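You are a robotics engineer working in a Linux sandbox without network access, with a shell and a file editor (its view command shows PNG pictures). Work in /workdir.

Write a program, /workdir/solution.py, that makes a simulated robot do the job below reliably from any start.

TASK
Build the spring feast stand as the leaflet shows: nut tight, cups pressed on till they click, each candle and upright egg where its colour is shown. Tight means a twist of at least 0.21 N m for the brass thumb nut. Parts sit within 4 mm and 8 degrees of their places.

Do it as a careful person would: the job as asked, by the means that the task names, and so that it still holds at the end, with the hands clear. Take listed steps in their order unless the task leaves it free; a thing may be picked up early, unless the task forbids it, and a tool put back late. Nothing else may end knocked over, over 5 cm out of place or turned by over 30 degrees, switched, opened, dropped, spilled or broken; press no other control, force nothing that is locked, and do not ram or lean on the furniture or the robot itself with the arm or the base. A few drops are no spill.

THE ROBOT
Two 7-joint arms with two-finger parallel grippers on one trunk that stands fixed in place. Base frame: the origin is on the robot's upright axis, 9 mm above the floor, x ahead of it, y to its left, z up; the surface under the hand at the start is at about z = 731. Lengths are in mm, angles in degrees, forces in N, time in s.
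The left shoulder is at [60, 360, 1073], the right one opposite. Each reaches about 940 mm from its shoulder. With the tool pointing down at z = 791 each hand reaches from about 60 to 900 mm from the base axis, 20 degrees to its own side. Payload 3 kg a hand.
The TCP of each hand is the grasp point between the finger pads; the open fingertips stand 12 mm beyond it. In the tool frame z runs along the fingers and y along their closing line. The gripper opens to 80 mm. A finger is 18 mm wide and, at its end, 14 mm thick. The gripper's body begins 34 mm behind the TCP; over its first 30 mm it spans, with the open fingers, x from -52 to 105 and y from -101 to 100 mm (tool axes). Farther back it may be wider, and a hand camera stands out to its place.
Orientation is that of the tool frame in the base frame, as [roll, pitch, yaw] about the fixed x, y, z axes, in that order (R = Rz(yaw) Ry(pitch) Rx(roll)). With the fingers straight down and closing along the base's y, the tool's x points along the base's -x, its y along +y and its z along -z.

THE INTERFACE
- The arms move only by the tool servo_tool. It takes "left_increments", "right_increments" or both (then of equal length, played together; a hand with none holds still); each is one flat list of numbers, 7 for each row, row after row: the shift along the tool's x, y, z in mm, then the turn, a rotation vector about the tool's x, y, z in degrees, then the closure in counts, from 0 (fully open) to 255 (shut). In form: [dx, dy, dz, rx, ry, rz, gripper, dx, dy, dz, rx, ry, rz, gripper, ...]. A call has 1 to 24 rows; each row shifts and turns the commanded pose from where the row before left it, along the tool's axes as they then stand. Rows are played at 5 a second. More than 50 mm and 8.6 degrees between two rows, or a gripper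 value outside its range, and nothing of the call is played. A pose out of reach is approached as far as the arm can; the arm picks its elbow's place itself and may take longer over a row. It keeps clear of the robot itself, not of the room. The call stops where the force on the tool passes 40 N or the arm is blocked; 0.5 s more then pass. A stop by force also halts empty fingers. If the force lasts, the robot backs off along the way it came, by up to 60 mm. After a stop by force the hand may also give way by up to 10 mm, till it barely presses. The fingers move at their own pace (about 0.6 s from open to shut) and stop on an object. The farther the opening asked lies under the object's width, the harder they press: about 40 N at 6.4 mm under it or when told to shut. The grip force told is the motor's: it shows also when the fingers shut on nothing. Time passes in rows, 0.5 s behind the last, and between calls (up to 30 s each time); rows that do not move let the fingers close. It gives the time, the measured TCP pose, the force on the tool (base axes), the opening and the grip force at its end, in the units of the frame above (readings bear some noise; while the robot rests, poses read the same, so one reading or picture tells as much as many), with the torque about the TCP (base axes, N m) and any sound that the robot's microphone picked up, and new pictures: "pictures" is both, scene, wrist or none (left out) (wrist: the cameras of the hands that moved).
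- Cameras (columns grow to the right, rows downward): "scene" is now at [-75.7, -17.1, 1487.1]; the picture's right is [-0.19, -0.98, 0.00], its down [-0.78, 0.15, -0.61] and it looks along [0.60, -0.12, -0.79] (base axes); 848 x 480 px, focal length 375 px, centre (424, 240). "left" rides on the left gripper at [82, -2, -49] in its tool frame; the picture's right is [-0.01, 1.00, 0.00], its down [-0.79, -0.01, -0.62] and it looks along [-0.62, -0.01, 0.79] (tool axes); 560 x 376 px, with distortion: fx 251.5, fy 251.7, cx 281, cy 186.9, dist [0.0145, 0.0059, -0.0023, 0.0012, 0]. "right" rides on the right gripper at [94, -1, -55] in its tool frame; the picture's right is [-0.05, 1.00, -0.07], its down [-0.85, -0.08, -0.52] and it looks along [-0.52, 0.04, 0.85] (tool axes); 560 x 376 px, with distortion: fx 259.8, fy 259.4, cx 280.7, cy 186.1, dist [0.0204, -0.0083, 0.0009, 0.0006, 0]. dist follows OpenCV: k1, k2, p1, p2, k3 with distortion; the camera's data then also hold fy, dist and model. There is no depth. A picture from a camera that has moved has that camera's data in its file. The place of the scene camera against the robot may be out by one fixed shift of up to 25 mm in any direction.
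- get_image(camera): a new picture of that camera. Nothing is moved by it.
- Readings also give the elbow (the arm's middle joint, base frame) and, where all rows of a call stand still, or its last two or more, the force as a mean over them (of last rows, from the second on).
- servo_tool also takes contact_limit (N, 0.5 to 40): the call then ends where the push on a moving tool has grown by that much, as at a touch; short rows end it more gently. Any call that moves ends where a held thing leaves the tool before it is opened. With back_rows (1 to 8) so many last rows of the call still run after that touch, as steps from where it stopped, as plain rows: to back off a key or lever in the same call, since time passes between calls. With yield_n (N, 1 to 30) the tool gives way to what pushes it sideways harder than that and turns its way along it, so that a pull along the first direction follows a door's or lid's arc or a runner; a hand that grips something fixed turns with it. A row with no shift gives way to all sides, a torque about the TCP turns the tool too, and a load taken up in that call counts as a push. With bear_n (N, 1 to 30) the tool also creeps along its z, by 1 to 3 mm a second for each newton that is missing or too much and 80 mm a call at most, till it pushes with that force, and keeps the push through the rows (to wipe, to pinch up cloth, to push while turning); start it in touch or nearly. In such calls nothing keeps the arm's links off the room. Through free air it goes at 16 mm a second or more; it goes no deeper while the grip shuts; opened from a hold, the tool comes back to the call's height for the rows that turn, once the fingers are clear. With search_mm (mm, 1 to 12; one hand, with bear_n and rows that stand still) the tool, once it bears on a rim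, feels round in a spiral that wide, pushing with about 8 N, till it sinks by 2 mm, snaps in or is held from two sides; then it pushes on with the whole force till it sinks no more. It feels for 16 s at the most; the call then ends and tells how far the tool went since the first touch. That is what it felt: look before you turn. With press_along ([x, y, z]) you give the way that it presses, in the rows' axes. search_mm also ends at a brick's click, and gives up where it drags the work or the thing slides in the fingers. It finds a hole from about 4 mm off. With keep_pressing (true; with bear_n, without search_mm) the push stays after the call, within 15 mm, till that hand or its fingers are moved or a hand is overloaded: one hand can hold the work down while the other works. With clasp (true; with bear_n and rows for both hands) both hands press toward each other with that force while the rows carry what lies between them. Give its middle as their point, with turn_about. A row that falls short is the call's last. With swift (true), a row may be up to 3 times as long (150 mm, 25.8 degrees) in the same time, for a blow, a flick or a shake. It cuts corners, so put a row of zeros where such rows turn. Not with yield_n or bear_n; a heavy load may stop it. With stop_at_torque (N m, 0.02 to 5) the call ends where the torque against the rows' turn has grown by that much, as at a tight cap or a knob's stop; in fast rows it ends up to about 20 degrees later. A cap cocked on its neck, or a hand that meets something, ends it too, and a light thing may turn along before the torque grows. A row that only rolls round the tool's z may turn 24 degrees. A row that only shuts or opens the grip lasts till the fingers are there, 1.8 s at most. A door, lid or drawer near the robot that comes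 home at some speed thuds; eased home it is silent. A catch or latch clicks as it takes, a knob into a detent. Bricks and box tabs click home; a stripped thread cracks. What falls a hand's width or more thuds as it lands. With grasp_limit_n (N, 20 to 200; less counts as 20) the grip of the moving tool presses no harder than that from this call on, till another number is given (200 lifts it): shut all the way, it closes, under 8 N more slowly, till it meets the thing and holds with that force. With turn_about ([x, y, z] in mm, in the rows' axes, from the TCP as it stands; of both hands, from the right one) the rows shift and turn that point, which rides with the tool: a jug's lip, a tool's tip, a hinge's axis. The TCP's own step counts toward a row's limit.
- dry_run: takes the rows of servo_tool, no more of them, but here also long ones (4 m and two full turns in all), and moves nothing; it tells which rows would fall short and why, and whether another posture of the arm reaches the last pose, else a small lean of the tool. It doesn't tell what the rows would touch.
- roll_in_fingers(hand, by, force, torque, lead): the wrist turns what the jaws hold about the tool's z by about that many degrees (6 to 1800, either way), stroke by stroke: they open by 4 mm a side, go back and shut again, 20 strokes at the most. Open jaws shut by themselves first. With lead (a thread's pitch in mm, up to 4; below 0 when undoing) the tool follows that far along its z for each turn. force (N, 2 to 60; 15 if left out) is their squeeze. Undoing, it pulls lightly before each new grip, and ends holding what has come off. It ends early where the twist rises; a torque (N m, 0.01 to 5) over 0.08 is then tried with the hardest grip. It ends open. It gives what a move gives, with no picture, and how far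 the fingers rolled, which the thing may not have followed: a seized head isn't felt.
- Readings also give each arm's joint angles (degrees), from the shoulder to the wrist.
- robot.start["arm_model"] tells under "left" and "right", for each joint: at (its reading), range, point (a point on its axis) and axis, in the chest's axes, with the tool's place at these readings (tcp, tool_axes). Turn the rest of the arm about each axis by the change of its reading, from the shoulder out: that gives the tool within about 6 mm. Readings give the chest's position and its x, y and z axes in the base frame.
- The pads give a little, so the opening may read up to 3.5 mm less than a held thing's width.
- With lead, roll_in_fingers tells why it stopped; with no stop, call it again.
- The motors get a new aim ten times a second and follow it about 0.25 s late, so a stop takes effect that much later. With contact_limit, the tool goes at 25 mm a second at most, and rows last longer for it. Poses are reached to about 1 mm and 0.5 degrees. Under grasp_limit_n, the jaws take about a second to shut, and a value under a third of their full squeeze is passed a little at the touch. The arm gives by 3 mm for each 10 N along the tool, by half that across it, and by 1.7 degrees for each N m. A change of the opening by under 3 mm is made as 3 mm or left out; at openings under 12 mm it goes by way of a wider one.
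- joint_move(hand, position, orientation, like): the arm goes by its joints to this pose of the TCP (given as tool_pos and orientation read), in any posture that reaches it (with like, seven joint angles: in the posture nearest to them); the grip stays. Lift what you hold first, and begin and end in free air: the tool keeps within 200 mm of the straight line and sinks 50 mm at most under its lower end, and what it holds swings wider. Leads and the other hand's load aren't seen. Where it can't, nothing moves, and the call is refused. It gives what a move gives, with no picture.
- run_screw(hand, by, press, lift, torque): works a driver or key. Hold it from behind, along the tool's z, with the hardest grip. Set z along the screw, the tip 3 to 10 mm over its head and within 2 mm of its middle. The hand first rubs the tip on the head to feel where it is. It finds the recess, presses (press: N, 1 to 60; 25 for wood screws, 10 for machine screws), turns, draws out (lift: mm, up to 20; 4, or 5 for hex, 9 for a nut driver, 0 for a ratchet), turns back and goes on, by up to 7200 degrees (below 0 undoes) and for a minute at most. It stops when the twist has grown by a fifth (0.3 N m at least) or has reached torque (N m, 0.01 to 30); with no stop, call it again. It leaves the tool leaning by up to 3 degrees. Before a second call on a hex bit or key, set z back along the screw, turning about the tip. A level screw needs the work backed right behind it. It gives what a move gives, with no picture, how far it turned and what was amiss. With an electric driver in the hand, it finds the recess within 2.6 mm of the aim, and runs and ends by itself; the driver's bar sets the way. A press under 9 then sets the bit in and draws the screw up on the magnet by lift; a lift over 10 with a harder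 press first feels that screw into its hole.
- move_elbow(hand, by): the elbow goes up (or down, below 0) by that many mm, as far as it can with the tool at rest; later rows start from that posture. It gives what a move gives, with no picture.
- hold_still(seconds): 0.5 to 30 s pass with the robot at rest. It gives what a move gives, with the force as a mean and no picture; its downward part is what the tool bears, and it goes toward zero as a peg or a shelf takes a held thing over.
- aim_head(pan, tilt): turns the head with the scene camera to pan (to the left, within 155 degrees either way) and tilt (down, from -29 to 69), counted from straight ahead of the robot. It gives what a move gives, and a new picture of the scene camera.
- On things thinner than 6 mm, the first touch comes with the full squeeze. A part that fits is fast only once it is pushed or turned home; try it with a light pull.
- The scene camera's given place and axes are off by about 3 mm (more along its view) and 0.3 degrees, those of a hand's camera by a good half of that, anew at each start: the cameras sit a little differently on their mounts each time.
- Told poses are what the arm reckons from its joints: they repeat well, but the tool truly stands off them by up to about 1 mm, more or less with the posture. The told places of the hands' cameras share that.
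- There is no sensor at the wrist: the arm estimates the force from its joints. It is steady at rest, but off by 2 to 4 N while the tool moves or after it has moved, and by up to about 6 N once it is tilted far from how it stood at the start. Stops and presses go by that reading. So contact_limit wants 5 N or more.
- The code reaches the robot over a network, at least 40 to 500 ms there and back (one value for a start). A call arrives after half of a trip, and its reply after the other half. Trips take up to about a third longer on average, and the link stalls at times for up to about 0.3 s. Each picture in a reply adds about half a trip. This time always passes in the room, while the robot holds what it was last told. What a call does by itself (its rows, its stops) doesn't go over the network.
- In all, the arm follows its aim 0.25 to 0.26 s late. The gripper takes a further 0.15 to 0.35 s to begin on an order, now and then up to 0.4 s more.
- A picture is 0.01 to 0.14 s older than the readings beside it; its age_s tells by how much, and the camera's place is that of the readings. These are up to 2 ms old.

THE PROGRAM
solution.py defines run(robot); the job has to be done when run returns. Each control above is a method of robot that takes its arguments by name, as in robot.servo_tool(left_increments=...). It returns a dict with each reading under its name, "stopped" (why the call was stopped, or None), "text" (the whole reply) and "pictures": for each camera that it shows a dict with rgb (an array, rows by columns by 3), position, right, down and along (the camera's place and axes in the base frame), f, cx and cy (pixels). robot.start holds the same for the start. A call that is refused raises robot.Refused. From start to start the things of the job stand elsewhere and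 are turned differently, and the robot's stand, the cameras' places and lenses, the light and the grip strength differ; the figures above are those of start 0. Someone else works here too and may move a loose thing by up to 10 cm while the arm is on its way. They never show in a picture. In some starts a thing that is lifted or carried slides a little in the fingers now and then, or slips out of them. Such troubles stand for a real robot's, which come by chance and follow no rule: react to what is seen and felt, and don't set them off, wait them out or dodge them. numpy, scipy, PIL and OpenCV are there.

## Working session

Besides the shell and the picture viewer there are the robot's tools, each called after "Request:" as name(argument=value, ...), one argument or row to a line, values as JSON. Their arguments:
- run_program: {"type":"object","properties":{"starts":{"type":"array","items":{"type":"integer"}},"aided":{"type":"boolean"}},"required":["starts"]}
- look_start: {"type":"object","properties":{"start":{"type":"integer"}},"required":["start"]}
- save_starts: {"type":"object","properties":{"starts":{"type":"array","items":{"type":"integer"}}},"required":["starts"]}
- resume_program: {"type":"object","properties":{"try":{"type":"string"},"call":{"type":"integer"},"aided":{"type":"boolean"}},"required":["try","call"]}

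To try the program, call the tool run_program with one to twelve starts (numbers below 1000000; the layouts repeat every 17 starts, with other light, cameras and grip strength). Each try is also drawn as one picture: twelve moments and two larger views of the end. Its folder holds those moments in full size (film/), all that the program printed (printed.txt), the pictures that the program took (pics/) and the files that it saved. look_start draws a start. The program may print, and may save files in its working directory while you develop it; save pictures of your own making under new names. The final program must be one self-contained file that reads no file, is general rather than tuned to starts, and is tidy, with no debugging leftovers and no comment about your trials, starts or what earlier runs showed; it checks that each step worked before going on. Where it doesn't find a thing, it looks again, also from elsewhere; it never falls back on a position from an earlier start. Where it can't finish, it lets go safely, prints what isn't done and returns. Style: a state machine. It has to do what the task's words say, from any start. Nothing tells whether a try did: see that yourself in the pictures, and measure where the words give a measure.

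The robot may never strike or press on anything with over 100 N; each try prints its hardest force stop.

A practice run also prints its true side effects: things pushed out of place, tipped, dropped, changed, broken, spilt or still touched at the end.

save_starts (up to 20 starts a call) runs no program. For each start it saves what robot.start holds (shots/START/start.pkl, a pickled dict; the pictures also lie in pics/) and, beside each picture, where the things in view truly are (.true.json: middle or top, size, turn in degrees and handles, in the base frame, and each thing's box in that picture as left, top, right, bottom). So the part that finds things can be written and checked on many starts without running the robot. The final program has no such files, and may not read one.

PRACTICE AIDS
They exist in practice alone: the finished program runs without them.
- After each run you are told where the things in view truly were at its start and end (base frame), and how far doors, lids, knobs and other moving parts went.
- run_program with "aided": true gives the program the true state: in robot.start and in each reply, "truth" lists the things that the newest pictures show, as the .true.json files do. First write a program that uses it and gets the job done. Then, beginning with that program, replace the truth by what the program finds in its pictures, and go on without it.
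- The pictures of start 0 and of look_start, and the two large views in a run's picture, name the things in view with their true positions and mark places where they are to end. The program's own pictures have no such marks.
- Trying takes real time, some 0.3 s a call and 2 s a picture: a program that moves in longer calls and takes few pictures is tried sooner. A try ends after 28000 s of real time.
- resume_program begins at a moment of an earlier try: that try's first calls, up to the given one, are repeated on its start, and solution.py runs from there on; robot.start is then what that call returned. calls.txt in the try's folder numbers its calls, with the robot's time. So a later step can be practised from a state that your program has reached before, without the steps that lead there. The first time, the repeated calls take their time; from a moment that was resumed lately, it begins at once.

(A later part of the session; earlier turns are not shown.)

Request:
run_program(
  starts=[43,33,35,36,34,32],
  aided=true,
)

```text
start 43: the program ran to its end; ended at 2553 s after 1237 calls; force stops 1, the hardest at 40 N; side effects: kh nut was turned back after it was tightened; picture: runs/022_start43/film.png
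truly, at the start (base frame, mm): copper feast stand middle [540.0, -142.0, 800.0], turned -82.0 degrees; walnut hub block middle [441.0, 178.0, 757.0], turned 76.0 degrees; copper top dish middle [489.0, 277.0, 760.0], turned -125.0 degrees; ribboned wheat pot middle [503.0, 63.0, 788.0], turned 0.0 degrees; brass candle arm middle [713.0, -23.0, 752.0], turned -66.0 degrees; red feast candle middle [595.0, -382.0, 787.0], turned 43.0 degrees; red wooden egg middle [398.0, -570.0, 763.0], turned -136.0 degrees; brass candle arm middle [674.0, 57.0, 745.0], turned -171.0 degrees; blue feast candle middle [602.0, -346.0, 787.0], turned 162.0 degrees; blue wooden egg middle [679.0, -366.0, 763.0], turned -85.0 degrees; brass candle arm middle [815.0, 235.0, 752.0], turned 135.0 degrees; green feast candle middle [557.0, -476.0, 787.0], turned 65.0 degrees; green wooden egg middle [504.0, -392.0, 773.0], turned -124.0 degrees; brass candle arm middle [365.0, 27.0, 752.0], turned -89.0 degrees; yellow feast candle middle [542.0, -540.0, 787.0], turned 32.0 degrees; yellow wooden egg middle [493.0, -454.0, 773.0], turned 121.0 degrees
truly, at the end (base frame, mm): copper feast stand middle [562.0, -118.0, 800.0], turned -83.0 degrees; walnut hub block middle [562.0, -118.0, 827.0], turned -174.0 degrees; copper top dish middle [562.0, -117.0, 849.0], turned -135.0 degrees; brass candle arm middle [616.0, -112.0, 835.0], turned 6.0 degrees; red feast candle middle [597.0, -382.0, 787.0], turned 44.0 degrees; red wooden egg middle [611.0, -55.0, 770.0], turned -112.0 degrees; brass candle arm middle [556.0, -63.0, 834.0], turned 96.0 degrees; blue feast candle middle [603.0, -345.0, 787.0], turned 162.0 degrees; blue wooden egg middle [499.0, -69.0, 770.0], turned 140.0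 degrees; brass candle arm middle [508.0, -124.0, 835.0], turned -173.0 degrees; green feast candle middle [558.0, -475.0, 787.0], turned 65.0 degrees; green wooden egg middle [513.0, -181.0, 770.0], turned -175.0 degrees; brass candle arm middle [568.0, -172.0, 835.0], turned -84.0 degrees; yellow feast candle middle [544.0, -540.0, 787.0], turned 32.0 degrees; yellow wooden egg middle [625.0, -167.0, 770.0], turned -173.0 degrees; brass thumb nut middle [562.0, -118.0, 858.0], turned 103.0 degrees
Not done: cup, pot, blue candle, green c

start 33: the program ran to its end; ended at 1065 s after 262 calls; force stops 0; side effects: none; picture: runs/022_start33/film.png
truly, at the start (base frame, mm): copper feast stand middle [558.0, -1.0, 793.0], turned -82.0 degrees; walnut hub block middle [531.0, 293.0, 749.0], turned -163.0 degrees; copper top dish middle [551.0, 415.0, 753.0], turned 132.0 degrees; ribboned wheat pot middle [421.0, 312.0, 773.0], turned 90.0 degrees; brass candle arm middle [815.0, 346.0, 744.0], turned -125.0 degrees; red feast candle middle [647.0, -275.0, 780.0], turned -98.0 degrees; red wooden egg middle [720.0, -174.0, 749.0], turned -44.0 degrees; brass candle arm middle [713.0, 512.0, 744.0], turned 137.0 degrees; blue feast candle middle [628.0, -175.0, 780.0], turned -126.0 degrees; blue wooden egg middle [505.0, -170.0, 764.0], turned 135.0 degrees; brass candle arm middle [545.0, 496.0, 744.0], turned 155.0 degrees; green feast candle middle [625.0, -213.0, 780.0], turned 29.0 degrees; green wooden egg middle [550.0, -254.0, 766.0], turned -177.0 degrees; brass candle arm middle [608.0, 207.0, 753.0], turned -89.0 degrees; yellow feast candle middle [655.0, -394.0, 780.0], turned -127.0 degrees; yellow wooden egg middle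 [560.0, -317.0, 766.0], turned 100.0 degrees
truly, at the end (base frame, mm): copper feast stand middle [608.0, 33.0, 793.0], turned -82.0 degrees; walnut hub block middle [531.0, 293.0, 749.0], turned -163.0 degrees; copper top dish middle [551.0, 415.0, 753.0], turned 132.0 degrees; ribboned wheat pot middle [421.0, 312.0, 773.0], turned 90.0 degrees; brass candle arm middle [815.0, 346.0, 744.0], turned -125.0 degrees; red feast candle middle [647.0, -275.0, 780.0], turned -98.0 degrees; red wooden egg middle [897.0, -506.0, 749.0], turned 105.0 degrees; brass candle arm middle [713.0, 512.0, 744.0], turned 137.0 degrees; blue feast candle middle [537.0, -498.0, 771.0], turned 172.0 degrees; blue wooden egg middle [505.0, -170.0, 764.0], turned 135.0 degrees; brass candle arm middle [545.0, 496.0, 744.0], turned 155.0 degrees; green feast candle middle [625.0, -213.0, 780.0], turned 29.0 degrees; green wooden egg middle [550.0, -254.0, 766.0], turned -177.0 degrees; brass candle arm middle [608.0, 207.0, 753.0], turned -89.0 degrees; yellow feast candle middle [655.0, -394.0, 780.0], turned -127.0 degrees; yellow wooden egg middle [560.0, -317.0, 766.0], turned 100.0 degrees
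Not done: red egg, blue egg, green egg,

start 35: the program ran to its end; ended at 527 s after 161 calls; force stops 0; side effects: none; picture: runs/022_start35/film.png
truly, at the start (base frame, mm): copper feast stand middle [475.0, 21.0, 796.0], turned -100.0 degrees; walnut hub block middle [396.0, 315.0, 752.0], turned 70.0 degrees; copper top dish middle [381.0, 419.0, 756.0], turned -121.0 degrees; ribboned wheat pot middle [632.0, 126.0, 761.0], turned -176.0 degrees; brass candle arm middle [718.0, 237.0, 748.0], turned 172.0 degrees; red feast candle middle [545.0, -380.0, 783.0], turned 81.0 degrees; red wooden egg middle [490.0, -485.0, 759.0], turned 120.0 degrees; brass candle arm middle [798.0, 311.0, 748.0], turned 160.0 degrees; blue feast candle middle [538.0, -241.0, 783.0], turned -26.0 degrees; blue wooden egg middle [466.0, -283.0, 769.0], turned -35.0 degrees; brass candle arm middle [498.0, 504.0, 749.0], turned 93.0 degrees; green feast candle middle [541.0, -280.0, 783.0], turned 118.0 degrees; green wooden egg middle [504.0, -190.0, 767.0], turned -53.0 degrees; brass candle arm middle [315.0, 349.0, 748.0], turned 99.0 degrees; yellow feast candle middle [536.0, -441.0, 783.0], turned 33.0 degrees; yellow wooden egg middle [459.0, -346.0, 769.0], turned 87.0 degrees
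truly, at the end (base frame, mm): copper feast stand middle [472.0, 21.0, 796.0], turned -99.0 degrees; walnut hub block middle [396.0, 315.0, 752.0], turned 70.0 degrees; copper top dish middle [381.0, 419.0, 756.0], turned -121.0 degrees; ribboned wheat pot middle [632.0, 126.0, 761.0], turned -176.0 degrees; brass candle arm middle [718.0, 237.0, 748.0], turned 172.0 degrees; red feast candle middle [545.0, -379.0, 783.0], turned 81.0 degrees; red wooden egg middle [540.0, 70.0, 764.0], turned -124.0 degrees; brass candle arm middle [798.0, 311.0, 748.0], turned 160.0 degrees; blue feast candle middle [537.0, -240.0, 783.0], turned -26.0 degrees; blue wooden egg middle [424.0, 87.0, 766.0], turned -80.0 degrees; brass candle arm middle [498.0, 504.0, 749.0], turned 93.0 degrees; green feast candle middle [540.0, -280.0, 783.0], turned 118.0 degrees; green wooden egg middle [407.0, -27.0, 766.0], turned -7.0 degrees; brass candle arm middle [315.0, 349.0, 748.0], turned 99.0 degrees; yellow feast candle middle [535.0, -440.0, 783.0], turned 33.0 degrees; yellow wooden egg middle [459.0, -345.0, 769.0], turned 86.0 degrees
Not done: yellow egg, hub, arm, arm, arm

start 36: the program ran to its end; ended at 650 s after 270 calls; force stops 0; side effects: none; picture: runs/022_start36/film.png
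truly, at the start (base frame, mm): copper feast stand middle [519.0, -10.0, 795.0], turned -90.0 degrees; walnut hub block middle [417.0, 282.0, 749.0], turned -161.0 degrees; copper top dish middle [446.0, 374.0, 753.0], turned 61.0 degrees; ribboned wheat pot middle [799.0, 404.0, 758.0], turned -86.0 degrees; brass candle arm middle [644.0, 215.0, 753.0], turned 22.0 degrees; red feast candle middle [568.0, -370.0, 781.0], turned -32.0 degrees; red wooden egg middle [637.0, -487.0, 756.0], turned -126.0 degrees; brass candle arm middle [488.0, 222.0, 753.0], turned -39.0 degrees; blue feast candle middle [581.0, -300.0, 781.0], turned -168.0 degrees; blue wooden egg middle [510.0, -277.0, 767.0], turned 132.0 degrees; brass candle arm middle [614.0, 477.0, 744.0], turned 1.0 degrees; green feast candle middle [600.0, -415.0, 781.0], turned 44.0 degrees; green wooden egg middle [497.0, -342.0, 767.0], turned 172.0 degrees; brass candle arm middle [531.0, 185.0, 753.0], turned 171.0 degrees; yellow feast candle middle [615.0, -230.0, 781.0], turned -90.0 degrees; yellow wooden egg middle [472.0, -219.0, 765.0], turned -143.0 degrees
truly, at the end (base frame, mm): copper feast stand middle [519.0, -10.0, 795.0], turned -90.0 degrees; red feast candle middle [568.0, -370.0, 781.0], turned -32.0 degrees; red wooden egg middle [579.0, 45.0, 763.0], turned 134.0 degrees; blue feast candle middle [581.0, -300.0, 781.0], turned -168.0 degrees; blue wooden egg middle [510.0, -277.0, 767.0], turned 132.0 degrees; green feast candle middle [600.0, -415.0, 781.0], turned 44.0 degrees; green wooden egg middle [497.0, -342.0, 767.0], turned 172.0 degrees; yellow feast candle middle [615.0, -230.0, 781.0], turned -90.0 degrees; yellow wooden egg middle [472.0, -219.0, 765.0],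 turned -143.0 degrees; brass candle cup middle [648.0, -208.0, 754.0], turned 152.0 degrees; brass candle cup middle [417.0, -363.0, 754.0], turned -13.0 degrees; brass candle cup middle [362.0, -450.0, 745.0], turned 91.0 degrees; brass parts board middle [522.0, 295.0, 745.0], turned -103.0 degrees; candle board middle [489.0, -306.0, 745.0], turned -102.0 degrees
Not done: red egg, blue egg, green egg,

start 34: the program ran to its end; ended at 627 s after 280 calls; force stops 0; side effects: kh arm2 is still touched; picture: runs/022_start34/film.png
truly, at the start (base frame, mm): copper feast stand middle [446.0, -135.0, 795.0], turned -78.0 degrees; walnut hub block middle [372.0, 144.0, 749.0], turned -91.0 degrees; copper top dish middle [398.0, 239.0, 753.0], turned -64.0 degrees; ribboned wheat pot middle [400.0, 58.0, 783.0], turned -112.0 degrees; brass candle arm middle [719.0, 219.0, 744.0], turned 77.0 degrees; red feast candle middle [502.0, -433.0, 781.0], turned -96.0 degrees; red wooden egg middle [232.0, -415.0, 756.0], turned 89.0 degrees; brass candle arm middle [592.0, 84.0, 752.0], turned -151.0 degrees; blue feast candle middle [521.0, -397.0, 781.0], turned -153.0 degrees; blue wooden egg middle [416.0, -495.0, 767.0], turned 162.0 degrees; brass candle arm middle [595.0, 203.0, 756.0], turned 83.0 degrees; green feast candle middle [497.0, -524.0, 781.0], turned 23.0 degrees; green wooden egg middle [426.0, -429.0, 767.0], turned 81.0 degrees; brass candle arm middle [597.0, 2.0, 749.0], turned -13.0 degrees; yellow feast candle middle [516.0, -558.0, 781.0], turned 126.0 degrees; yellow wooden egg middle [506.0, -341.0, 765.0], turned -114.0 degrees
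truly, at the end (base frame, mm): copper feast stand middle [446.0, -135.0, 795.0], turned -78.0 degrees; walnut hub block middle [446.0, -135.0, 825.0], turned 11.0 degrees; copper top dish middle [398.0, 239.0, 753.0], turned -64.0 degrees; ribboned wheat pot middle [400.0, 58.0, 783.0], turned -112.0 degrees; brass candle arm middle [457.0, -193.0, 832.0], turned -79.0 degrees; red feast candle middle [502.0, -433.0, 781.0], turned -96.0 degrees; red wooden egg middle [492.0, -64.0, 763.0], turned 111.0 degrees; blue feast candle middle [521.0, -397.0, 781.0], turned -153.0 degrees; brass candle arm middle [446.0, 296.0, 1056.0], turned -180.0 degrees; green feast candle middle [497.0, -524.0, 781.0], turned 23.0 degrees; green wooden egg middle [400.0, -207.0, 763.0], turned 105.0 degrees; brass candle arm middle [503.0, -125.0, 833.0], turned 11.0 degrees; yellow feast candle middle [516.0, -558.0, 781.0], turned 126.0 degrees; yellow wooden egg middle [517.0, -181.0, 763.0], turned 113.0 degrees; brass thumb nut middle [432.0, 375.0, 738.0], turned -37.0 degrees; brass candle cup middle [422.0, -681.0, 745.0], turned 26.0 degrees
Not done: arm, dish, nut, cup, cup, cup,

start 32: the program ran to its end; ended at 1446 s after 799 calls; force stops 0; side effects: none; picture: runs/022_start32/film.png
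truly, at the start (base frame, mm): copper feast stand middle [485.0, 140.0, 801.0], turned -87.0 degrees; walnut hub block middle [377.0, 385.0, 757.0], turned 129.0 degrees; copper top dish middle [398.0, 481.0, 761.0], turned 30.0 degrees; ribboned wheat pot middle [282.0, 482.0, 781.0], turned -110.0 degrees; brass candle arm middle [562.0, 486.0, 761.0], turned -37.0 degrees; red feast candle middle [595.0, -148.0, 788.0], turned 88.0 degrees; red wooden egg middle [702.0, -241.0, 764.0], turned 179.0 degrees; brass candle arm middle [462.0, 630.0, 753.0], turned 134.0 degrees; blue feast candle middle [598.0, -190.0, 788.0], turned -48.0 degrees; blue wooden egg middle [305.0, 127.0, 764.0], turned -1.0 degrees; brass candle arm middle [724.0, 447.0, 753.0], turned 34.0 degrees; green feast candle middle [607.0, -317.0, 788.0], turned 114.0 degrees; green wooden egg middle [509.0, -197.0, 774.0], turned -112.0 degrees; brass candle arm middle [643.0, 220.0, 753.0], turned 87.0 degrees; yellow feast candle middle [598.0, -233.0, 788.0], turned -5.0 degrees; yellow wooden egg middle [514.0, -260.0, 774.0], turned 129.0 degrees
truly, at the end (base frame, mm): copper feast stand middle [485.0, 141.0, 801.0], turned -94.0 degrees; walnut hub block middle [485.0, 141.0, 828.0], turned 87.0 degrees; copper top dish middle [485.0, 141.0, 851.0], turned 28.0 degrees; ribboned wheat pot middle [483.0, 142.0, 892.0], turned -22.0 degrees; brass candle arm middle [540.0, 138.0, 836.0], turned -3.0 degrees; red feast candle middle [479.0, 49.0, 897.0], turned 97.0 degrees; red wooden egg middle [541.0, 197.0, 770.0], turned -106.0 degrees; brass candle arm middle [430.0, 145.0, 836.0], turned 177.0 degrees; blue feast candle middle [577.0, 136.0, 897.0], turned -83.0 degrees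; blue wooden egg middle [432.0, 202.0, 770.0], turned -6.0 degrees; brass candle arm middle [481.0, 86.0, 836.0], turned -93.0 degrees; green feast candle middle [490.0, 232.0, 898.0], turned 148.0 degrees; green wooden egg middle [425.0, 88.0, 770.0], turned -114.0 degrees; brass candle arm middle [488.0, 197.0, 837.0], turned 87.0 degrees; yellow feast candle middle [393.0, 147.0, 897.0], turned 19.0 degrees; yellow wooden egg middle [539.0, 81.0, 770.0], turned 120.0 degrees
The feast stand is built.
```

```bash
cd /workdir && ls runs | tail -12 && wc -l src/*.py
```

```text
020_start25
020_start26
020_start27
020_start28
020_start29
020_start31
022_start32
022_start33
022_start34
022_start35
022_start36
022_start43
   109 src/a_geometry.py
   242 src/b_shapes.py
   299 src/c_vision.py
   181 src/d_robot.py
   357 src/e_scene.py
   397 src/f_plan.py
   636 src/g_job.py
  2221 total
```

```bash
cd /workdir && for r in runs/022*; do echo "== $r"; grep '!!' $r/log.txt | cut -c1-200 | head -30; done
```

```text
== runs/022_start32
!! pick (red egg): the part is not where it was
!! locate (red egg): the part is not where it was
!! insert (nut): the part does not go into its seat
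!! insert (nut): the part does not go into its seat
!! The feast stand is built.
== runs/022_start33
!! aim_head no such method
!! align (red egg): the stand is not where it was
!! insert (red egg): the part does not go into its seat
!! plan (red egg): there is no room to take the part
!! plan (red egg): there is no room to take the part
!! plan (red egg): there is no room to take the part
!! plan (red egg): there is no room to take the part
!! Not done: red egg, blue egg, green egg, yellow egg, hub, arm, arm, arm, arm, dish, nut, cup, cup, cup, cup, pot, blue candle, green candle, yellow candle, red candle
== runs/022_start34
!! set_aside (arm): no free way for the hand
!! set_aside (arm): no free way for the hand
!! set_aside (arm): no free way for the hand
!! set_aside (arm): no free way for the hand
!! set_aside (arm): no free way for the hand
!! set_aside (arm): no free way for the hand
!! set_aside (arm): no free way for the hand
!! set_aside (arm): no free way for the hand
!! set_aside (arm): no free way for the hand
!! set_aside (arm): no free way for the hand
!! set_aside (arm): no free way for the hand
!! set_aside (arm): no free way for the hand
!! set_aside (arm): no free way for the hand
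!! finish (arm): no free way for the hand
!! finish (arm): no free way for the hand
!! finish (arm): no free way for the hand
!! Not done: arm, dish, nut, cup, cup, cup, cup, pot, blue candle, green candle, yellow candle, red candle
== runs/022_start35
!! aim_head no such method
!! pick (red egg): the part is not where it was
!! locate (red egg): the part is not where it was
!! pick (yellow egg): the part is not where it was
!! pick (yellow egg): stopped in row 2 (right hand): the arm was blocked (forearm on something outside); the commanded pose is now the measured one
!! locate (yellow egg): no free way for the hand
!! recover (yellow egg): no free way for the hand
!! locate (yellow egg): no free way for the hand
!! locate (yellow egg): no free way for the hand
!! recover (yellow egg): no free way for the hand
!! locate (yellow egg): no free way for the hand
!! locate (yellow egg): no free way for the hand
!! recover (yellow egg): no free way for the hand
!! locate (yellow egg): no free way for the hand
!! locate (yellow egg): no free way for the hand
!! recover (yellow egg): no free way for the hand
!! finish (yellow egg): no free way for the hand
!! finish (yellow egg): no free way for the hand
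!! finish (yellow egg): no free way for the hand
!! Not done: yellow egg, hub, arm, arm, arm, arm, dish, nut, cup, cup, cup, cup, pot, blue candle, green candle, yellow candle, red candle
== runs/022_start36
!! pick (red egg): the part is not where it was
!! locate (red egg): the part is not where it was
!! pick (red egg): the part is not where it was
!! The red egg sits askew, and is set anew.
!! pick (red egg): the part is not where it was
!! locate (red egg): the part is not where it was
!! locate (red egg): the part is not where it was
!! search (red egg): the part is nowhere to be seen
!! locate (red egg): the part is not where it was
!! locate (red egg): the part is not where it was
!! locate (red egg): the part is not where it was
!! Not done: red egg, blue egg, green egg, yellow egg, hub, arm, arm, arm, arm, dish, nut, cup, cup, cup, cup, pot, blue candle, green candle, yellow candle, red candle
== runs/022_start43
!! pick (blue egg): the blue egg slipped out of the fingers
!! pick (arm): the hand met something on its way to the part
!! pick (arm): the hand met something on its way to the part
!! pick (arm): the hand met something on its way to the part
!! pick (arm): the hand met something on its way to the part
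!! hand_over (arm): no free way for the hand
!! hand_over (arm): the part is not in the hand as expected
!! press (cup): the cup did not snap on
!! press (cup): the cup did not snap on
!! press (cup): the cup did not snap on
!! press (cup): the cup did not snap on
!! press (cup): the cup did not snap on
!! press (cup): the cup did not snap on
!! pick (cup): the fingers missed the part
!! press (cup): the cup did not snap on
!! press (cup): the cup did not snap on
!! press (cup): the cup did not snap on
!! press (cup): the cup did not snap on
!! press (cup): the cup did not snap on
!! press (cup): the cup did not snap on
!! press (cup): the cup did not snap on
!! press (cup): the cup did not snap on
!! press (cup): the cup did not snap on
!! press (cup): the cup did not snap on
!! press (cup): the cup did not snap on
!! press (cup): the cup did not snap on
!! press (cup): the cup did not snap on
!! press (cup): the cup did not snap on
!! press (cup): the cup did not snap on
!! press (cup): the cup did not snap on
```

```bash
cd /workdir && cat src/g_job.py | sed -n 1,330p
```

```text
# ---------------------------------------------------------------- the job

# For each kind of part: the squeeze (N), how far above its seat it can first touch, and how far short it may stop.
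SQUEEZE = {"egg": 35, "hub": 40, "arm": 200, "dish": 200, "nut": 200, "cup": 200, "pot": 20, "candle": 30}
LEAD_IN = {"egg": 14, "hub": 48, "arm": 19, "dish": 28, "nut": 14, "cup": 8, "pot": 15, "candle": 21}
SHORT = {"egg": 3, "hub": 3, "arm": 3.5, "dish": 3, "nut": 9.5, "cup": 6, "pot": 4, "candle": 5}
TOUCH, GUARD = 6.5, 9.0  # N, at which a move ends when seating a part, and when reaching for one
NUT_PRESS, CUP_PRESS = 12.0, 28.0
NUT_TIGHT, NUT_LIMIT = 0.25, 0.7  # N m, which the nut has to withstand, and at which a stroke is cut short
PECKS = [(0, 0), (1.1, 0), (-1.1, 0), (0, 1), (0, -1), (2.2, 0), (-2.2, 0), (1.1, 1), (-1.1, -1), (1.1, -1), (-1.1, 1)]
SURVEY_HEIGHT = 1090.0
SURVEY = [(430, 370, 12), (430, 110, 15), (400, 110, 40), (450, 370, 38)]  # x, y to the hand's side, camera pitch
OVERTRAVEL = 16.0  # how far under its place a part's seat is felt for
MOST_OFF, GOOD_LEAN, MOST_LEAN = 3.5, 5.8, 7.5  # a part that leans more than is good gets a few more tries
MOST_TROUBLES, MOST_ROUNDS, MOST_STROKES = 12, 16, 30  # for one seat


@dataclass(eq=False)
class Seat:
    """Where a part belongs, as a pose on the stand or on the part that fills the parent seat."""
    kind: str
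    colour: str
    offset: Pose
    parent: "Seat" = None
    thing: Thing = None
    done: bool = False

    def __str__(self):
        return f"{self.colour} {self.kind}" if self.colour else self.kind

    def pose(self, stand):
        return (self.parent.thing.pose if self.parent else stand.pose) @ self.offset

    def ideal(self, stand):
        return (self.parent.ideal(stand) if self.parent else stand.pose) @ self.offset


def leaflet_steps(scale, egg_colours, candle_colours):
    """The seats, in the leaflet's order."""
    def seat(kind, at, R=np.eye(3), colour=None, parent=None):
        return Seat(kind, colour, Pose(scale * at, R), parent)

    top = (FLANGE_TOP + HUB_HEIGHT) * Z
    eggs = [seat("egg", at + EGG_SEAT * Z, colour=colour) for at, colour in zip(RING_PLACES, egg_colours)]
    arms = [seat("arm", top + SOCKET_CIRCLE * R[:, 0], R) for R in QUARTERS]
    cups = [seat("cup", vec(ARM_REACH, 0, DISC_TOP), parent=arm) for arm in arms]
    candles = [seat("candle", CUP_FLOOR * Z, colour=colour, parent=cup) for cup, colour in zip(cups, candle_colours)]
    return [*eggs, seat("hub", FLANGE_TOP * Z), *arms, seat("dish", top), seat("nut", top + DISH_FLOOR * Z),
            *cups, seat("pot", top + DISH_FLOOR * Z), *candles]


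class State(Enum):
    SURVEY = auto()
    READ_LEAFLET = auto()
    CHOOSE = auto()
    SEARCH = auto()
    LOCATE = auto()
    PLAN = auto()
    PUSH = auto()
    PICK = auto()
    HAND_OVER = auto()
    SET_ASIDE = auto()
    ALIGN = auto()
    INSERT = auto()
    TIGHTEN = auto()
    PRESS = auto()
    RELEASE = auto()
    VERIFY = auto()
    INSPECT = auto()
    RECOVER = auto()
    FINISH = auto()
    END = auto()


class Builder:
    """The state machine. Each state is the method of its name, and returns the next state."""

    def __init__(self, robot):
        readings = dict(robot.start)
        self.robot, self.hands = robot, [Hand(name, robot, readings) for name in ("left", "right")]
        self.hands[0].other, self.hands[1].other = reversed(self.hands)
        self.hand, self.scene, self.seats = self.hands[0], None, []
        self.seat = self.thing = self.option = self.errand = None  # the errand is the state that follows the pick
        self.troubles = self.rounds = self.misses = 0
        self.rest_force, self.gripped, self.toppled, self.inspected = ORIGIN, None, False, False

    def run(self, state=State.SURVEY):
        while state is not State.END:
            try:
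                state = getattr(self, state.name.lower())()
            except (Trouble, self.robot.Refused) as trouble:
                print(f"{state.name.lower()} ({self.seat or 'start'}): {trouble}")
                self.troubles += 1
                state = State.RECOVER if self.troubles <= MOST_TROUBLES else State.FINISH
                if self.troubles > MOST_TROUBLES + 3:
                    state = State.END
        missing = [str(seat) for seat in self.seats if not seat.done] if self.seats else ["everything"]
        print("Not done: " + ", ".join(missing) if missing else "The feast stand is built.")

    # ---- moving and looking

    def planner(self, *ignore, hand=None):
        return Planner(self.scene, hand or self.hand, ignore, self.troubles)

    def travel(self, rows):
        """Plays the rows. Where the arm falls short of one, it is given the rest in smaller steps."""
        hand = self.hand
        if not rows:
            raise Trouble("no free way for the hand")
        for pace in (1, 0.25, 0.1):
            near = int(np.argmin([norm(row.p - hand.pose.p) + 300 * norm(row.R - hand.pose.R) for row in rows])) if pace < 1 else 0
            reply = hand.play(through([hand.aim, *rows[near:near + 2]], ROW_SHIFT * pace, ROW_TURN * pace) + rows[near + 2:])
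            if reply["stopped"]:
                raise Trouble(reply["stopped"])
            if norm(hand.pose.p - rows[-1].p) < 8 and norm(turn_vector(hand.pose.R.T @ rows[-1].R)) < 3:
                return
        raise Trouble("the hand fell short of its goal")

    def park(self, hand):
        self.hand = hand
        y = np.clip(self.scene.stand.pose.p[1] + 430 * hand.side, -480, 480)
        home = Pose([480, y, self.scene.z + 330], DOWN)
        if norm(hand.pose.p - home.p) > 30:
            self.travel(self.planner().route(home))
            hand.lift_elbow()

    def use(self, hand):
        self.park(hand.other)
        self.hand = hand

    def hand_for(self, point):
        """The hand on the point's side of the table."""
        return self.hands[int(point[1] < 0.7 * self.scene.stand.pose.p[1])]

    def observe(self, points, own=(), count=2, **options):
        """Views of the points from several sides."""
        views = []
        for _ in range(count):
            self.travel(self.planner().viewpoint(points, self.scene.things(*own), views, **options))
            views.append(self.hand.look())
        return views

    def approach(self, option, back):
        """Brings the tool to this offset from the option's pose."""
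        planner = self.planner()
        self.travel(planner.route(option.tool.shifted(back), [option.tool, option.tool.shifted(40 * Z)]))

    def creep(self, goal, limit):
        """Goes slowly to the goal, or till a touch. Gives the distance that is left."""
        self.hand.play(between(self.hand.aim, goal, 2.5, 2.0), contact_limit=limit)
        return norm(self.hand.pose.p - goal.p)

    def ease_off(self):
        """Lifts the tool till it no longer presses."""
        for _ in range(3):
            push = self.hand.force[2] - self.rest_force[2]
            if push > 4:
                self.hand.move(self.hand.aim.shifted(0.45 * (push - 1) * Z), pace=0.1)

    def track_stand(self, views):
        """Follows the stand in the views; if it isn't there, looks for it from higher up."""
        scene = self.scene
        if not scene.track_stand(views):
            views = self.observe(scene.stand.pose(circle(120, 10, 8)), scene.things(), count=3, distance=380)
            if not scene.track_stand(views):
                fit = find_stand(views)
                if fit.support > 0.3:
                    scene.move_stand(Pose([*fit.pose.p[:2], scene.stand.pose.p[2]], fit.pose.R))
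                raise Trouble("the stand is not where it was")

    def take(self, thing, tool, width):
        """Reaches for the part from just before it, and shuts the fingers on it."""
        hand = self.hand
        self.rest_force = hand.force
        if self.creep(tool, GUARD) > 3:
            raise Trouble("the hand met something on its way to the part")
        self.ease_off()
        hold = tool.inverse @ thing.pose
        hand.grip(0, grasp_limit_n=SQUEEZE[thing.kind])
        if abs(hand.width - width) > 4.5 or hand.width < 1:
            raise Trouble("the fingers missed the part")
        beside = hand.pose.local(tool.p) * (1, 0, 1)  # along the closing line, the pads centre the part
        hand.load, hand.hold, hand.held_width = thing, hold.shifted(beside), hand.width
        self.gripped, self.misses = hand.look(at_load=True), 0

    def let_go(self, hand, back=40):
        """Opens the fingers and draws them back off the part."""
        hand.load = None
        hand.grip(hand.held_width + NARROW_SPARE)
        hand.move(hand.aim @ Pose(-back * Z), pace=0.15)

    # ---- states

    def survey(self):
        height = max(SURVEY_HEIGHT, *(hand.pose.p[2] for hand in self.hands))
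        for hand in self.hands:
            hand.move(Pose([*hand.pose.p[:2], height], DOWN), pace=0.7)
        for hand in sorted(self.hands, key=lambda hand: -hand.side * hand.pose.p[1]):
            hand.move(Pose([450, 370 * hand.side, height], DOWN), pace=0.7)
        views = []
        for hand in self.hands:
            pictures = []
            for x, y, pitch in SURVEY:
                lean = angle(hand.mount.R[:, 2], Z) - pitch + 4 * self.troubles
                hand.move(Pose([x, y * hand.side, height], turn(Y, lean) @ DOWN))
                pictures.append(hand.picture())
            hand.calibrate(pictures)
            views += [hand.view(picture) for picture in pictures]
        scene = Scene(views)
        if scene.stand.quality < 0.4 or scene.leaflet.quality < 0.75:
            raise Trouble("the stand or the leaflet was not found")
        scene.detect(views)
        scene.fittings = find_fittings(views, scene.table, scene.things())
        self.scene = scene
        return State.READ_LEAFLET

    def read_leaflet(self):
        """Reads the colours from close by, and measures the stand there."""
        scene, stand, leaflet = self.scene, self.scene.stand, self.scene.leaflet
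        self.use(self.hand_for(leaflet.pose.p - 50 * Y))
        view, = self.observe(leaflet.pose(circle(PLAN_RADIUS - 6, 0, 8)), [leaflet], count=1, distance=190)
        eggs = read_colours(view, leaflet, RING_PLACES)
        candles = read_colours(view, leaflet, [(SOCKET_CIRCLE + ARM_REACH) * R[:, 0] for R in QUARTERS])
        if not (eggs and candles):
            raise Trouble("the leaflet's colours are unclear")
        views = self.observe(stand.pose(circle(100, 10, 8)), [stand], count=3, distance=270)
        fit = fit_shape(stand.shape, stand.pose, views, scene.things(stand), (5, 5, 5, 0.001, 0.001, 3), stretch=0.02)
        scene.rescale(fit.pose, fit.scale)
        self.seats, self.troubles = leaflet_steps(scene.scale, eggs, candles), 0
        return State.CHOOSE

    def places(self):
        """The poses in which the next part may go on the stand."""
        seats = [seat for seat in self.seats if str(seat) == str(self.seat) and not seat.thing]
        return [place for seat in seats for place in self.places_at(seat, seat.pose(self.scene.stand))]

    def places_at(self, seat, pose):
        """An egg that lay on its side may first go into its ring at a slant, to be righted from there."""
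        slants = [by for by in (35, -35, 50, -50) if seat.kind == "egg" and self.toppled]
        return [Place(same.turned(turn(same.R[:, 1], slant), same(EGG_WAIST * Z)), seat, 2 * abs(slant))
                for same in same_poses(seat.kind, pose) for slant in (0, *slants)]

    def choose(self):
        """Takes up the leaflet's next step, with the part that is the easiest to get at."""
        self.seat = next((seat for seat in self.seats if not seat.done), None)
        if not self.seat:
            return State.INSPECT
        self.rounds += 1
        if self.rounds > MOST_ROUNDS:
            return State.FINISH
        if self.seat.thing:
            return State.VERIFY
        wanted = sum(str(seat) == str(self.seat) and not seat.thing for seat in self.seats)
        candidates = sorted((t for t in self.scene.loose if str(t) == str(self.seat)), key=lambda t: -t.quality)[:wanted]
        if not candidates:
            return State.SEARCH
        costs = {}
        for thing in candidates if len(candidates) > 1 else ():
            hand = self.hand_for(thing.centre)
            option = self.planner(thing, hand.other, hand=hand).transfer(thing, self.places())
            costs[thing] = option.cost if option else math.inf
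            if costs[thing] < 35:
                break
        self.thing = min(costs, key=costs.get, default=candidates[0])
        return State.LOCATE

    def search(self):
        """Looks over the table from nearer by, till the wanted part shows up."""
        scene = self.scene
        spots = scene.table(vec(*itertools.product((-90, 110, 310), (-480, -240, 0, 240, 480), [20])))
        here = flat(self.hand.pose.p) + (scene.z + 20) * Z
        for spot in sorted([here, *spots], key=lambda spot: norm(spot - here)):
            if not scene.leaflet.shape.contains(scene.leaflet.pose.local(spot)):
                self.use(self.hand_for(spot))
                scene.review(self.observe(circle(100, 0, 8, spot), scene.things(scene.leaflet), distance=280))
                if any(str(thing) == str(self.seat) for thing in scene.loose):
                    return State.CHOOSE
        self.troubles += 3
        raise Trouble("the part is nowhere to be seen")

    def locate(self):
        """Measures the part and its neighbours from close by."""
        scene, last_seen = self.scene, self.thing.centre
        self.use(self.hand_for(last_seen))
        scene.review(self.observe(self.thing.pose(self.thing.shape.core[:12]), [self.thing]))
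        near = [t for t in scene.loose if str(t) == str(self.thing) and norm(t.centre - last_seen) < 30]
        if not near:
            raise Trouble("the part is not where it was")
        self.thing = max(near, key=lambda thing: thing.quality)
        return State.PLAN

    def plan(self):
        """Finds a way to get the part to its seat: with one hand, through both, or else by making room first."""
        self.toppled = self.thing.pose.tilt > 60
        scene, thing, places = self.scene, self.thing, self.places()
        self.hand.lift_elbow()
        hands = [hand for hand in (self.hand, self.hand.other)
                 if hand is self.hand or hand.side * (thing.centre - scene.stand.pose.p)[1] > -200]

        def seat_it(hand):
            makeshift = thing.kind == "egg" and self.toppled
            return self.planner(thing, hand.other, hand=hand).transfer(thing, places, makeshift)

        def pass_it(hand):
            return thing.pose.tilt > 30 and thing.kind != "egg" and self.planner(thing, hand.other, hand=hand).relay(
                thing, self.planner(thing, hand, hand=hand.other).seating_grasps(thing, places))

        def move_it(hand, part=thing, *gone):
            planner = self.planner(part, hand.other, *gone, hand=hand)
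            return planner.transfer(part, planner.free_places(part, {0, part.rest}), makeshift=True)

        def push_it(hand):
            return self.planner(thing, hand.other, hand=hand).push(thing)

        neighbours = sorted((t for t in scene.loose if 0 < norm(t.centre - thing.centre) < 140),
                            key=lambda t: norm(t.centre - thing.centre) - t.centre[2])
        ways = [(seat_it, thing, State.ALIGN), (pass_it, thing, State.HAND_OVER), (move_it, thing, State.SET_ASIDE)]
        ways += [(lambda hand, part=part: move_it(hand, thing, part) and move_it(hand, part), part, State.SET_ASIDE)
                 for part in neighbours[:3]]
        for (way, part, errand), hand in itertools.product([*ways, (push_it, thing, None)], hands):
            self.option = way(hand)
            if self.option:
                self.thing, self.errand = part, errand
                self.use(hand)
                return State.PICK if errand else State.PUSH
        raise Trouble("there is no room to take the part")

    def reach(self):
        """Brings the hand just before the part, and makes sure that it is still there."""
        hand, thing = self.hand, self.thing
```

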